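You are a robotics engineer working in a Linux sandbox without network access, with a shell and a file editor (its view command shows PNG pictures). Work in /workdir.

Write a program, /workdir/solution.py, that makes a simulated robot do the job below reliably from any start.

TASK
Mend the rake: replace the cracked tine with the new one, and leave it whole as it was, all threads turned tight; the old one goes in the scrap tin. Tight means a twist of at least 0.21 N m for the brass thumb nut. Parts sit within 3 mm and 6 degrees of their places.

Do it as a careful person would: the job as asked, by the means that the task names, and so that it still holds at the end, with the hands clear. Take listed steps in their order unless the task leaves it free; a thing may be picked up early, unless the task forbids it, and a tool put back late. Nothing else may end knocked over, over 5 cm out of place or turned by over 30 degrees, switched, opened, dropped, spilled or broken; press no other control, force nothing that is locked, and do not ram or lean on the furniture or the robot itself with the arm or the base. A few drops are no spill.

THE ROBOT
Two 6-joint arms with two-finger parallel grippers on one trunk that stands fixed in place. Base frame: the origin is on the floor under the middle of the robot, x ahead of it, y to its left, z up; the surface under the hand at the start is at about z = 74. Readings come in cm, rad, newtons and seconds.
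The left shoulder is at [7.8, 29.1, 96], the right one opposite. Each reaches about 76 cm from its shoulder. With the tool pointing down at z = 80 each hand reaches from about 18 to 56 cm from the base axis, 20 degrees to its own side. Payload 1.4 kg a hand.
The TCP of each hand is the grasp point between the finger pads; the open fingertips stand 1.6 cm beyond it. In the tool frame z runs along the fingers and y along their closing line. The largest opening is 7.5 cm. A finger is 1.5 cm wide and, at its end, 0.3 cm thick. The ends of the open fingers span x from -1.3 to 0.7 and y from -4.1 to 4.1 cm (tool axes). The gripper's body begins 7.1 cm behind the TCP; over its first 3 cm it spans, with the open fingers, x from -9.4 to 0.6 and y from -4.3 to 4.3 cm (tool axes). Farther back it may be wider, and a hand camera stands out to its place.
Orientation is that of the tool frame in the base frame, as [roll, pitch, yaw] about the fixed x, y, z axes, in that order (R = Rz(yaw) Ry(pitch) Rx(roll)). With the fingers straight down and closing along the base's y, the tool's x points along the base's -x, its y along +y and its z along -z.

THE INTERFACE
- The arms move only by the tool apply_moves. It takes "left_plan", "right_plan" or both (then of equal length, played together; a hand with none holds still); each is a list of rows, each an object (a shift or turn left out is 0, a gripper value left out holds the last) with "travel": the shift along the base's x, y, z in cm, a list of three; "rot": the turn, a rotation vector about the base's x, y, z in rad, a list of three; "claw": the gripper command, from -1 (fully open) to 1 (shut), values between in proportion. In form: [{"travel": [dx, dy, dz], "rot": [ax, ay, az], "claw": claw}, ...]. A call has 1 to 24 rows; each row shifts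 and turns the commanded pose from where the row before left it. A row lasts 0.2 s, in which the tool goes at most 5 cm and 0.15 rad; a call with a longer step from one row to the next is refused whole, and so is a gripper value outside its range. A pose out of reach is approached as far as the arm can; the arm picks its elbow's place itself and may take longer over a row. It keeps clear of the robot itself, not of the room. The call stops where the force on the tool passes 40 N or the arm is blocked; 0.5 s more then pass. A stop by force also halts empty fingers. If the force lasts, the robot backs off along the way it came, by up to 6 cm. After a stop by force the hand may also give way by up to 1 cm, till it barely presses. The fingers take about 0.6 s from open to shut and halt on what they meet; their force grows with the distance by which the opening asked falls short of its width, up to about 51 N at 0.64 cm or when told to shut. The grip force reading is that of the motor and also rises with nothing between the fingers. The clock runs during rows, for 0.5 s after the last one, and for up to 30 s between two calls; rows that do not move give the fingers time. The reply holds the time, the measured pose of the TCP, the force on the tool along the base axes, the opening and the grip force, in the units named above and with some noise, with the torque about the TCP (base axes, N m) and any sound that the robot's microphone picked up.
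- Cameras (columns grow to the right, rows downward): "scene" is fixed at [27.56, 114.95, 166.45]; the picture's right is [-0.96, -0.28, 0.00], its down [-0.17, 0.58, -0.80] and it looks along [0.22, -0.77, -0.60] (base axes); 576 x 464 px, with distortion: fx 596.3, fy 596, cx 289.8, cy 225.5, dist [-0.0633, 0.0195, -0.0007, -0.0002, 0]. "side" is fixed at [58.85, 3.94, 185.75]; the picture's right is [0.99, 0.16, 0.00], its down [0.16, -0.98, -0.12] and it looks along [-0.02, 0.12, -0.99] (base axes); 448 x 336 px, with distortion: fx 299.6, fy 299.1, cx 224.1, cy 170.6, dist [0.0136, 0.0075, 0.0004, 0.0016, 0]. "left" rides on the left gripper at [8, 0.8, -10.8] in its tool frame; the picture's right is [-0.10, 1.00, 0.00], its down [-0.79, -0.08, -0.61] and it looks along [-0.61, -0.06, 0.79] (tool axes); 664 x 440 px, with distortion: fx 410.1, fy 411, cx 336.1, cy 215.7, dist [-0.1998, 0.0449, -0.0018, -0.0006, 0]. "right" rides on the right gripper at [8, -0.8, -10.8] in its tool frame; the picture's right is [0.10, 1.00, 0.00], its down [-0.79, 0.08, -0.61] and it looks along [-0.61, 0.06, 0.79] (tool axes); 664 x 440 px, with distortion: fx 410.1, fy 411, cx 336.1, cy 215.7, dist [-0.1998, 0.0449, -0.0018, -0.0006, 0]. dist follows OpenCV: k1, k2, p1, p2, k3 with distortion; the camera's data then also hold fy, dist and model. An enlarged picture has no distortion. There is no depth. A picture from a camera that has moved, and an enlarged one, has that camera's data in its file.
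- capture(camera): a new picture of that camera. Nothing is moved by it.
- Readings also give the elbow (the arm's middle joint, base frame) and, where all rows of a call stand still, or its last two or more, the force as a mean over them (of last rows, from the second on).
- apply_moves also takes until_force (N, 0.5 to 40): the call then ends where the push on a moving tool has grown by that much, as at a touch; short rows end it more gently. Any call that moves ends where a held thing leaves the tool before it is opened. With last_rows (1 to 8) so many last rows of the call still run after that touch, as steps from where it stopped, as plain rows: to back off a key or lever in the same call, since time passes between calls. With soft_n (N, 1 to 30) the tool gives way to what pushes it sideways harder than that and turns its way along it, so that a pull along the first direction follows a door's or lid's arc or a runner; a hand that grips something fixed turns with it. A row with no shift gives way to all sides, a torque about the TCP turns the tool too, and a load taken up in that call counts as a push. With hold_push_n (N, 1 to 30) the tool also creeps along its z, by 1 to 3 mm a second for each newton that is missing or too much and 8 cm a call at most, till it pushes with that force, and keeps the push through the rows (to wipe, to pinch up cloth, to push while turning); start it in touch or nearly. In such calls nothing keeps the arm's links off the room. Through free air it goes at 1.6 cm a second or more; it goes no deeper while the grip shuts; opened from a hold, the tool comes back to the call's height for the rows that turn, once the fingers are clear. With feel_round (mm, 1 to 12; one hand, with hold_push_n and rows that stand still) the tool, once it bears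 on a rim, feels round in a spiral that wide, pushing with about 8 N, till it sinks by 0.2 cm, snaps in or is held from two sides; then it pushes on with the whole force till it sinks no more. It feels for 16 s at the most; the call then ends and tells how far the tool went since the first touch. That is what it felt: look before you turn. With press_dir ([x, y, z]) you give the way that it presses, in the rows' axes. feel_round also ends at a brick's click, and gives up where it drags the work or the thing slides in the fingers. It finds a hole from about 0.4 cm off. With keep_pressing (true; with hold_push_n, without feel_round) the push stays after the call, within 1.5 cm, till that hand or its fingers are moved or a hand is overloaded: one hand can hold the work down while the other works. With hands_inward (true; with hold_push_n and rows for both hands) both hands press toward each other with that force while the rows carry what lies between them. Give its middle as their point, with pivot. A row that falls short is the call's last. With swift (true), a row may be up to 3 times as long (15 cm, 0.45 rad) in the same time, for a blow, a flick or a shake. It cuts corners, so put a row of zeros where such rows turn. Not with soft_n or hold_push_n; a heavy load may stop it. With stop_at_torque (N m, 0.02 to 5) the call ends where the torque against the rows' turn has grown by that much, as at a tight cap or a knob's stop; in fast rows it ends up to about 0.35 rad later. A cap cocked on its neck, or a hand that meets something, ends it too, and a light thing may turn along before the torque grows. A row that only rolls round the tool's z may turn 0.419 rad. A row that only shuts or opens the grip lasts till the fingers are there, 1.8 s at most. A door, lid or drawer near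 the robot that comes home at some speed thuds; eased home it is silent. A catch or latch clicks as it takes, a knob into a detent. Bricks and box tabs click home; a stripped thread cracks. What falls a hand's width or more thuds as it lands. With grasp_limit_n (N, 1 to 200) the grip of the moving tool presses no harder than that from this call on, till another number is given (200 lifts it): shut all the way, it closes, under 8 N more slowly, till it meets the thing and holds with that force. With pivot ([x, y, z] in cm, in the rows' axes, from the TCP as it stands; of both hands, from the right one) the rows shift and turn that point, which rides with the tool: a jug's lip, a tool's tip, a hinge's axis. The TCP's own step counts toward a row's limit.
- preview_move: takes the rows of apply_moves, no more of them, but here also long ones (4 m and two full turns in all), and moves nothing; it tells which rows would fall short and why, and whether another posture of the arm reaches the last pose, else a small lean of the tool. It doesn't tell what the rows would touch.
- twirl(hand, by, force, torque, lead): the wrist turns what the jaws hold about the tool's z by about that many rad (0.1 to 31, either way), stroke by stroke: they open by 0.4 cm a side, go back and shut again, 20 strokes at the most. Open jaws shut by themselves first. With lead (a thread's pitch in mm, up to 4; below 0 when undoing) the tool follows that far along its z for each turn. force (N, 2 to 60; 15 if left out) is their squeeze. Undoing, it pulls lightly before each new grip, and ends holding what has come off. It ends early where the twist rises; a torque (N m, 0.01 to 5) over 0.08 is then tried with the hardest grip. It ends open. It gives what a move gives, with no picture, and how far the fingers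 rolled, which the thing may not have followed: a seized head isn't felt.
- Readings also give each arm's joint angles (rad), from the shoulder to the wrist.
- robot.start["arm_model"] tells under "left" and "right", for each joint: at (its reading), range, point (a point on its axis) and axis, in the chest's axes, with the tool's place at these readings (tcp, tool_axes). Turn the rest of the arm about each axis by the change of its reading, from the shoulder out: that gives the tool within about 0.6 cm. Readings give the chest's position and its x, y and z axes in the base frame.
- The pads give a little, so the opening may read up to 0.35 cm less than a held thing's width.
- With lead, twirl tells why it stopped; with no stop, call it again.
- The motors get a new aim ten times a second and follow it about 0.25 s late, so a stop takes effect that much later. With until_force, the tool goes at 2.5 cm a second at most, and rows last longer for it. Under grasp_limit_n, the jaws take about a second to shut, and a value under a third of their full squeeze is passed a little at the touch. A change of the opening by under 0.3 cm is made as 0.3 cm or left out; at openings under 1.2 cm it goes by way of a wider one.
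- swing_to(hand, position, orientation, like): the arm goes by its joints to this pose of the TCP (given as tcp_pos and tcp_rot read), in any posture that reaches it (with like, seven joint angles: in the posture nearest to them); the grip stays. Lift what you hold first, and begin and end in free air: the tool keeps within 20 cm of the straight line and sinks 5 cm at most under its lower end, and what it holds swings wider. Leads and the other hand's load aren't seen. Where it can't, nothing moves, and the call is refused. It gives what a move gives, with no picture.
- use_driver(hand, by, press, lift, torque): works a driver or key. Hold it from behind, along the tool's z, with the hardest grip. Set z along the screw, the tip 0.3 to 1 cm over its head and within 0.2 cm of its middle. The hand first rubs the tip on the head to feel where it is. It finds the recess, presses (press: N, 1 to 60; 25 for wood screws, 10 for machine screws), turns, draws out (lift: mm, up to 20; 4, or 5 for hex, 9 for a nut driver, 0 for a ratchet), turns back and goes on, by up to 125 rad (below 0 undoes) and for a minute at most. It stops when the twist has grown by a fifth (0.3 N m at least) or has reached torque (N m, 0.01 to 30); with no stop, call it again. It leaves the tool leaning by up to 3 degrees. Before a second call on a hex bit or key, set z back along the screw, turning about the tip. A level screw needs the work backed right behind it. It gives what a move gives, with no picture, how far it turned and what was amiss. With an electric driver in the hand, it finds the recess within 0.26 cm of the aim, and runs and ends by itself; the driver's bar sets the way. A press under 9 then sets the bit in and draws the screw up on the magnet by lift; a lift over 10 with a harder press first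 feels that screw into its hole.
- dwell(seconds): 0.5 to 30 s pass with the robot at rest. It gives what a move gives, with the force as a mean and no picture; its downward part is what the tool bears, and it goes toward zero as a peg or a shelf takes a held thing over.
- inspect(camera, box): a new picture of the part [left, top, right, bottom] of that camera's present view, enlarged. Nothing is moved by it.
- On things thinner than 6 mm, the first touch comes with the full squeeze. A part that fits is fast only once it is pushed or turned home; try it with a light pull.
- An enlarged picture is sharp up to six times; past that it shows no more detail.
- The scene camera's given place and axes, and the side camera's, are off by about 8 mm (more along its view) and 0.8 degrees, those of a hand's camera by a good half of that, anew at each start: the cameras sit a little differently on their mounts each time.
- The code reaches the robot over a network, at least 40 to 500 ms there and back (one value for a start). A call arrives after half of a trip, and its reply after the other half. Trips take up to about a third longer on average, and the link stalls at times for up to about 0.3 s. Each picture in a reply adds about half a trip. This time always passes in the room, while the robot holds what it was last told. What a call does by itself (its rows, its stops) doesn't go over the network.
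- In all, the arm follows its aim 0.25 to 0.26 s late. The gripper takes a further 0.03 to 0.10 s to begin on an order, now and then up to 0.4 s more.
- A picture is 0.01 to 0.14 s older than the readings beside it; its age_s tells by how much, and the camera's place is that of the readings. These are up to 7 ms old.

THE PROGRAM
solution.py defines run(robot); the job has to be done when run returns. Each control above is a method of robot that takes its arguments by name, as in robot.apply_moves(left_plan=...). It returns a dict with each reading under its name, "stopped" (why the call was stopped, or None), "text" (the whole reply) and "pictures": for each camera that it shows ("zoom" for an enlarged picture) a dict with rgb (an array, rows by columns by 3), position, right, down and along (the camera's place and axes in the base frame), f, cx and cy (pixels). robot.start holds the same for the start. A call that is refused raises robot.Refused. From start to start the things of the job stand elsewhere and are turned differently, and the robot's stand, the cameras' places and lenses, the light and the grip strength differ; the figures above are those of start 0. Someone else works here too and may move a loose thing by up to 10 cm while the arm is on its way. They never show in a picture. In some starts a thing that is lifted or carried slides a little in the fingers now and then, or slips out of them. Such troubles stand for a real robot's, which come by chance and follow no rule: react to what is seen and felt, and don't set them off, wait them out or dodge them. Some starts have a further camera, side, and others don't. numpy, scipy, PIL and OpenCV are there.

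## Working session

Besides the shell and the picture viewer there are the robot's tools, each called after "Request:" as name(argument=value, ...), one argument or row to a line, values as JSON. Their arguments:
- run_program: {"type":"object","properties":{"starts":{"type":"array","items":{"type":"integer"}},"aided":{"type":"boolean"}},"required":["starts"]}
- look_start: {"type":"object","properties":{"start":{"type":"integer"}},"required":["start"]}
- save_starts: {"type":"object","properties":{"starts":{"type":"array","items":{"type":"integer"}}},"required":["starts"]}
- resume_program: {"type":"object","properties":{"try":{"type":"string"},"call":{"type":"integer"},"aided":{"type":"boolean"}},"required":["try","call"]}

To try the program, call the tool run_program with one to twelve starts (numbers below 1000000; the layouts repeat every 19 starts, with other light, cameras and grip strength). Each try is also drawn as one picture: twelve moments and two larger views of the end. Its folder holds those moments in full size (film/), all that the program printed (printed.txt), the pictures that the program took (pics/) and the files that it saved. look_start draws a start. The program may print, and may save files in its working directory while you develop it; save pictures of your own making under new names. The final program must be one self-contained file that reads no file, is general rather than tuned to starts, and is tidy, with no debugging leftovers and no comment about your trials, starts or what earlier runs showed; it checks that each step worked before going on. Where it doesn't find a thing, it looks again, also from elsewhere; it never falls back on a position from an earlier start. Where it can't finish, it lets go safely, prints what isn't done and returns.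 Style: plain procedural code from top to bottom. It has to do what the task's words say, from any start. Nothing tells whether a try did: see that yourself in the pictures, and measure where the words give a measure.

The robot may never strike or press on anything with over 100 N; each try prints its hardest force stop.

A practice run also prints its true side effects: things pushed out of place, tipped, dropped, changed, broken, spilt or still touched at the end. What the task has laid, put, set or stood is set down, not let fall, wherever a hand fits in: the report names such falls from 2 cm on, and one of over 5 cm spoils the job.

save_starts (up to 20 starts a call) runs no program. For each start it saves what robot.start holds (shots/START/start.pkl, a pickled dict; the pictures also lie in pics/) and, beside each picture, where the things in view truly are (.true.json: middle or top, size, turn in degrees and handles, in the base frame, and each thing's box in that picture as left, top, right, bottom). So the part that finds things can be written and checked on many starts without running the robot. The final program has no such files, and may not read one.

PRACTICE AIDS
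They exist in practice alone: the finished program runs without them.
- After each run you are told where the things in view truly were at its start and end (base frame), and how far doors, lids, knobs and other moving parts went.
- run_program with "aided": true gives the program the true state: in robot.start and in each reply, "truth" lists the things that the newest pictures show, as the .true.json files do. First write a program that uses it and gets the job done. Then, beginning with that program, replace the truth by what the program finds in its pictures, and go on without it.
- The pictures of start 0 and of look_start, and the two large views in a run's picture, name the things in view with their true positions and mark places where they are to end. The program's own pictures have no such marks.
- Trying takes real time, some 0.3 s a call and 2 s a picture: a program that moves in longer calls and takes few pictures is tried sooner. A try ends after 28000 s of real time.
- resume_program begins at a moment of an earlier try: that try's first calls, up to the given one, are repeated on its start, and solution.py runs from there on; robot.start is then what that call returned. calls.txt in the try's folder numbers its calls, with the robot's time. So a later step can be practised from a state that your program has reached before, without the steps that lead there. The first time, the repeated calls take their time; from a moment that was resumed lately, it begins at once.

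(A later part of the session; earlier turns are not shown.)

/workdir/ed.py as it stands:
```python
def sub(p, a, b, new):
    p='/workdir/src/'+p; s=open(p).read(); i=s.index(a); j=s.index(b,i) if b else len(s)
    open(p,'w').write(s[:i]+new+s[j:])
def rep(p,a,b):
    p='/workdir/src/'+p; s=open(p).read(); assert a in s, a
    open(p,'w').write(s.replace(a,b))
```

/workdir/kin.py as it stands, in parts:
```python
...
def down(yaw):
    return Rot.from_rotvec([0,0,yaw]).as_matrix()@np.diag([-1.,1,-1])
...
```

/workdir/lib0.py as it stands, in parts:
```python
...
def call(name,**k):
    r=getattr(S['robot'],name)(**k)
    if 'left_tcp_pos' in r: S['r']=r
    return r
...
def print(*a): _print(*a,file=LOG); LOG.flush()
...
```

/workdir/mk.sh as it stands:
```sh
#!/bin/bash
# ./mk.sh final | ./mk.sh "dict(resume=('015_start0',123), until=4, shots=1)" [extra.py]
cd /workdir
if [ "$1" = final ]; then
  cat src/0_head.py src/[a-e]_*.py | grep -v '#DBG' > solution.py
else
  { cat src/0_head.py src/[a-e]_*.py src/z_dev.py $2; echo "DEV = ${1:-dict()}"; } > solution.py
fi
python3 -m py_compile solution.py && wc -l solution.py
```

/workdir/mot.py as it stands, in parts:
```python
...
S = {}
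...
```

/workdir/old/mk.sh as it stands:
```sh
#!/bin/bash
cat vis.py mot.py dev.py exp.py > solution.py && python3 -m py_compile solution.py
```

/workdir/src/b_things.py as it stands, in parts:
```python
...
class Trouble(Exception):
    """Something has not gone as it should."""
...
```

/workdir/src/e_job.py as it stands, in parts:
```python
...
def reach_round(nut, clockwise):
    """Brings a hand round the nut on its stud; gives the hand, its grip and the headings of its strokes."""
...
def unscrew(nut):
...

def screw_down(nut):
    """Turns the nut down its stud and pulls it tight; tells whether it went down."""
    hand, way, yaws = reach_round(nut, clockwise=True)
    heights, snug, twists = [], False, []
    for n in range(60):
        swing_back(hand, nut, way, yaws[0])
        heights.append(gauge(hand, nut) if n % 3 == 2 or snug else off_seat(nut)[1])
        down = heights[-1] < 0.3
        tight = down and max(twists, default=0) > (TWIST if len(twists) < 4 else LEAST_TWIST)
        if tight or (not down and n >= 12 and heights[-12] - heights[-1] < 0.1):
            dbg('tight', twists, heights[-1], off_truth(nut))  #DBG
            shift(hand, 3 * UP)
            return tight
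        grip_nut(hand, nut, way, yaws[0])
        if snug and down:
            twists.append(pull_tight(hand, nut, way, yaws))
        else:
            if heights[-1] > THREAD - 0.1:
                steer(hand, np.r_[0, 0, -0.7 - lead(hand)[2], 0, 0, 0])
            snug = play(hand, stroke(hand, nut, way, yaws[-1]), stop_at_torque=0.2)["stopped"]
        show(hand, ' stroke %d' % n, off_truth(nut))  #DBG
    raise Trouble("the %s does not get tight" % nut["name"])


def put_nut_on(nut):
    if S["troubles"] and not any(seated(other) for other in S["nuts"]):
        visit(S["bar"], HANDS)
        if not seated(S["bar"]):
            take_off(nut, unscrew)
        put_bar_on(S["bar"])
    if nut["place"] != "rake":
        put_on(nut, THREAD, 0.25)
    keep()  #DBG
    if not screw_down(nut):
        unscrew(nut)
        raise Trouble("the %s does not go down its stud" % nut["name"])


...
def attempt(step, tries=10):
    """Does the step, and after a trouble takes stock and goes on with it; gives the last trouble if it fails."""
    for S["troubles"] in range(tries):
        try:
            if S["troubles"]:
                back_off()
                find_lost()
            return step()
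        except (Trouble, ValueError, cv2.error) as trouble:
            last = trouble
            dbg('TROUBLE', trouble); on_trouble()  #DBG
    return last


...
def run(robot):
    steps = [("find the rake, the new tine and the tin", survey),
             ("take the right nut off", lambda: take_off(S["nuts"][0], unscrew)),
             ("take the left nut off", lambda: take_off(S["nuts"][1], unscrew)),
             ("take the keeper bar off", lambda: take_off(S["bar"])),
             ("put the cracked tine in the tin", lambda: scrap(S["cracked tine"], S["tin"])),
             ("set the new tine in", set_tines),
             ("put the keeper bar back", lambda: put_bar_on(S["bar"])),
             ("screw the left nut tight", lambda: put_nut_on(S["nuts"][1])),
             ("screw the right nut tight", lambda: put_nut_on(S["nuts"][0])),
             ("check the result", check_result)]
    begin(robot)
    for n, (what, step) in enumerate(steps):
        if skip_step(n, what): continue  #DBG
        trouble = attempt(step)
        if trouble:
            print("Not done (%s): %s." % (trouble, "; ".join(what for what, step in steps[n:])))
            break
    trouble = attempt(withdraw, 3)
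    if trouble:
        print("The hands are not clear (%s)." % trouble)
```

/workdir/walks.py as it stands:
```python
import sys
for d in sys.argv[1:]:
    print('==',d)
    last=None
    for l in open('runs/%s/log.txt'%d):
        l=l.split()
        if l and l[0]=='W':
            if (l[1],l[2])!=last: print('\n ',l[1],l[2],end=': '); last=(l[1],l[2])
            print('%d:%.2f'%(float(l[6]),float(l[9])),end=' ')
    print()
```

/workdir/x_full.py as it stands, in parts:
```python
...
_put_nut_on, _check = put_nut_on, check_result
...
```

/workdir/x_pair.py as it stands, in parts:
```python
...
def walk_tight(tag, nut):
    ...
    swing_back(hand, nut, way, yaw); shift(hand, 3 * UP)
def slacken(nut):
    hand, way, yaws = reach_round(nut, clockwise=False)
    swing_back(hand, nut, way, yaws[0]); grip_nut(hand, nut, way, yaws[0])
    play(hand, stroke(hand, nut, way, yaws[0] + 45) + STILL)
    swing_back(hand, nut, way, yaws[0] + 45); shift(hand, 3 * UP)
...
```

Request:
run_program(
  starts=[207,208,212,213],
  aided=true,
)

```text
start 207: the program ran to its end; ended at 1791 s after 1016 calls; force stops 0; side effects: none; picture: runs/040_start207/film.png
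truly, at the start (base frame, cm): tine middle [49.5, 10.6, 79.8], turned -90.0 degrees; tine middle [49.5, 7.8, 79.8], turned -90.0 degrees; tine middle [49.5, 5.0, 79.8], turned -90.0 degrees; tine middle [35.6, -14.9, 78.8], turned -75.0 degrees; tine middle [49.5, -0.6, 79.8], turned -90.0 degrees; keeper bar middle [49.5, 5.0, 77.9], turned -90.0 degrees; brass thumb nut middle [49.5, 15.0, 79.1], turned -90.0 degrees; brass thumb nut middle [49.5, -5.0, 79.1], turned -90.0 degrees; cracked tine middle [49.5, 2.2, 79.8], turned -90.0 degrees; rake scrap top [58.5, -21.0, 74.4], turned -90.0 degrees; tine block middle [37.5, -22.1, 75.0], turned -75.0 degrees; bar rest middle [48.5, 35.0, 74.7], turned -90.0 degrees; scrap tin middle [58.5, -21.0, 75.5], turned -90.0 degrees
truly, at the end (base frame, cm): tine middle [49.5, 10.6, 79.8], turned -89.0 degrees; tine middle [49.5, 7.8, 79.8], turned -89.0 degrees; tine middle [49.5, 5.0, 79.8], turned -90.0 degrees; tine middle [49.5, 2.2, 79.8], turned -128.0 degrees; tine middle [49.5, -0.6, 79.8], turned -90.0 degrees; keeper bar middle [49.5, 5.0, 77.9], turned -90.0 degrees; brass thumb nut middle [49.5, 15.0, 79.1], turned -45.0 degrees; brass thumb nut middle [49.5, -5.0, 79.1], turned -93.0 degrees; cracked tine middle [58.1, -22.0, 75.1], turned 168.0 degrees; rake scrap top [58.5, -21.0, 74.4], turned -90.0 degrees; tine block middle [37.5, -22.1, 75.0], turned -75.0 degrees; bar rest middle [48.5, 35.0, 74.7], turned -90.0 degrees; scrap tin middle [58.5, -21.0, 75.5], turned -90.0 degrees

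start 208: the program ran to its end; ended at 2168 s after 1051 calls; force stops 0; side effects: none; picture: runs/040_start208/film.png
truly, at the start (base frame, cm): tine middle [49.5, 10.6, 79.8], turned -90.0 degrees; tine middle [49.5, 7.8, 79.8], turned -90.0 degrees; tine middle [49.5, 5.0, 79.8], turned -90.0 degrees; tine middle [46.3, -15.2, 78.8], turned -123.0 degrees; tine middle [49.5, -0.6, 79.8], turned -90.0 degrees; keeper bar middle [49.5, 5.0, 77.9], turned -90.0 degrees; brass thumb nut middle [49.5, 15.0, 79.1], turned -90.0 degrees; brass thumb nut middle [49.5, -5.0, 79.1], turned -90.0 degrees; cracked tine middle [49.5, 2.2, 79.8], turned -90.0 degrees; rake scrap top [58.5, -21.0, 74.4], turned -90.0 degrees; tine block middle [42.2, -21.5, 75.0], turned -123.0 degrees; bar rest middle [48.5, 35.0, 74.7], turned -90.0 degrees; scrap tin middle [58.5, -21.0, 75.5], turned -90.0 degrees
truly, at the end (base frame, cm): tine middle [49.5, 10.6, 79.8], turned -89.0 degrees; tine middle [49.5, 7.8, 79.8], turned -89.0 degrees; tine middle [49.5, 5.0, 79.8], turned -90.0 degrees; tine middle [49.5, 2.2, 79.8], turned -123.0 degrees; tine middle [49.5, -0.6, 79.8], turned -90.0 degrees; keeper bar middle [49.5, 5.0, 77.9], turned -90.0 degrees; brass thumb nut middle [49.5, 15.0, 79.1], turned -16.0 degrees; brass thumb nut middle [49.5, -5.0, 79.1], turned -140.0 degrees; cracked tine middle [58.9, -22.0, 75.1], turned 170.0 degrees; rake scrap top [58.5, -21.0, 74.4], turned -90.0 degrees; bar rest middle [48.5, 35.0, 74.7], turned -90.0 degrees; tine block middle [42.2, -21.4, 75.0], turned -123.0 degrees; scrap tin middle [58.5, -21.0, 75.5], turned -90.0 degrees

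start 212: the program ran to its end; ended at 1841 s after 1021 calls; force stops 0; side effects: none; picture: runs/040_start212/film.png
truly, at the start (base frame, cm): tine middle [49.5, 10.6, 79.8], turned -90.0 degrees; tine middle [49.5, 7.8, 79.8], turned -90.0 degrees; tine middle [49.5, 5.0, 79.8], turned -90.0 degrees; tine middle [42.1, -14.1, 78.8], turned -85.0 degrees; tine middle [49.5, -0.6, 79.8], turned -90.0 degrees; keeper bar middle [49.5, 5.0, 77.9], turned -90.0 degrees; brass thumb nut middle [49.5, 15.0, 79.1], turned -90.0 degrees; brass thumb nut middle [49.5, -5.0, 79.1], turned -90.0 degrees; cracked tine middle [49.5, 2.2, 79.8], turned -90.0 degrees; rake scrap top [58.5, -21.0, 74.4], turned -90.0 degrees; tine block middle [42.8, -21.5, 75.0], turned -85.0 degrees; bar rest middle [48.5, 35.0, 74.7], turned -90.0 degrees; scrap tin middle [58.5, -21.0, 75.5], turned -90.0 degrees
truly, at the end (base frame, cm): tine middle [49.5, 10.6, 79.8], turned -89.0 degrees; tine middle [49.5, 7.8, 79.8], turned -89.0 degrees; tine middle [49.5, 5.0, 79.8], turned -89.0 degrees; tine middle [49.5, 2.2, 79.8], turned -80.0 degrees; tine middle [49.5, -0.6, 79.8], turned -89.0 degrees; keeper bar middle [49.6, 5.1, 77.9], turned -90.0 degrees; brass thumb nut middle [49.5, 15.0, 79.1], turned -13.0 degrees; brass thumb nut middle [49.5, -5.0, 79.1], turned -139.0 degrees; cracked tine middle [58.8, -21.8, 75.1], turned 171.0 degrees; rake scrap top [58.5, -21.0, 74.4], turned -90.0 degrees; bar rest middle [48.5, 35.0, 74.7], turned -90.0 degrees; tine block middle [42.8, -21.4, 75.0], turned -85.0 degrees; scrap tin middle [58.5, -21.0, 75.5], turned -90.0 degrees

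start 213: the program ran to its end; ended at 1914 s after 1061 calls; force stops 0; side effects: none; picture: runs/040_start213/film.png
truly, at the start (base frame, cm): tine middle [49.5, 10.6, 79.8], turned -90.0 degrees; tine middle [49.5, 7.8, 79.8], turned -90.0 degrees; tine middle [49.5, 5.0, 79.8], turned -90.0 degrees; tine middle [37.2, -11.0, 78.8], turned -68.0 degrees; tine middle [49.5, -0.6, 79.8], turned -90.0 degrees; keeper bar middle [49.5, 5.0, 77.9], turned -90.0 degrees; brass thumb nut middle [49.5, 15.0, 79.1], turned -90.0 degrees; brass thumb nut middle [49.5, -5.0, 79.1], turned -90.0 degrees; cracked tine middle [49.5, 2.2, 79.8], turned -90.0 degrees; rake scrap top [58.5, -21.0, 74.4], turned -90.0 degrees; tine block middle [40.1, -18.0, 75.0], turned -68.0 degrees; bar rest middle [48.5, 35.0, 74.7], turned -90.0 degrees; scrap tin middle [58.5, -21.0, 75.5], turned -90.0 degrees
truly, at the end (base frame, cm): tine middle [49.5, 10.6, 79.8], turned -78.0 degrees; tine middle [49.5, 7.8, 79.8], turned -132.0 degrees; tine middle [49.5, 5.0, 79.8], turned -77.0 degrees; tine middle [49.5, 2.2, 79.8], turned -99.0 degrees; tine middle [49.5, -0.6, 79.8], turned -74.0 degrees; keeper bar middle [49.5, 5.0, 77.9], turned -90.0 degrees; brass thumb nut middle [49.5, 15.0, 79.1], turned 74.0 degrees; brass thumb nut middle [49.5, -5.0, 79.1], turned -139.0 degrees; cracked tine middle [58.7, -21.6, 75.1], turned 179.0 degrees; rake scrap top [58.5, -21.0, 74.4], turned -90.0 degrees; bar rest middle [48.5, 35.0, 74.7], turned -90.0 degrees; tine block middle [40.1, -18.0, 75.0], turned -68.0 degrees; scrap tin middle [58.5, -21.0, 75.5], turned -90.0 degrees
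```

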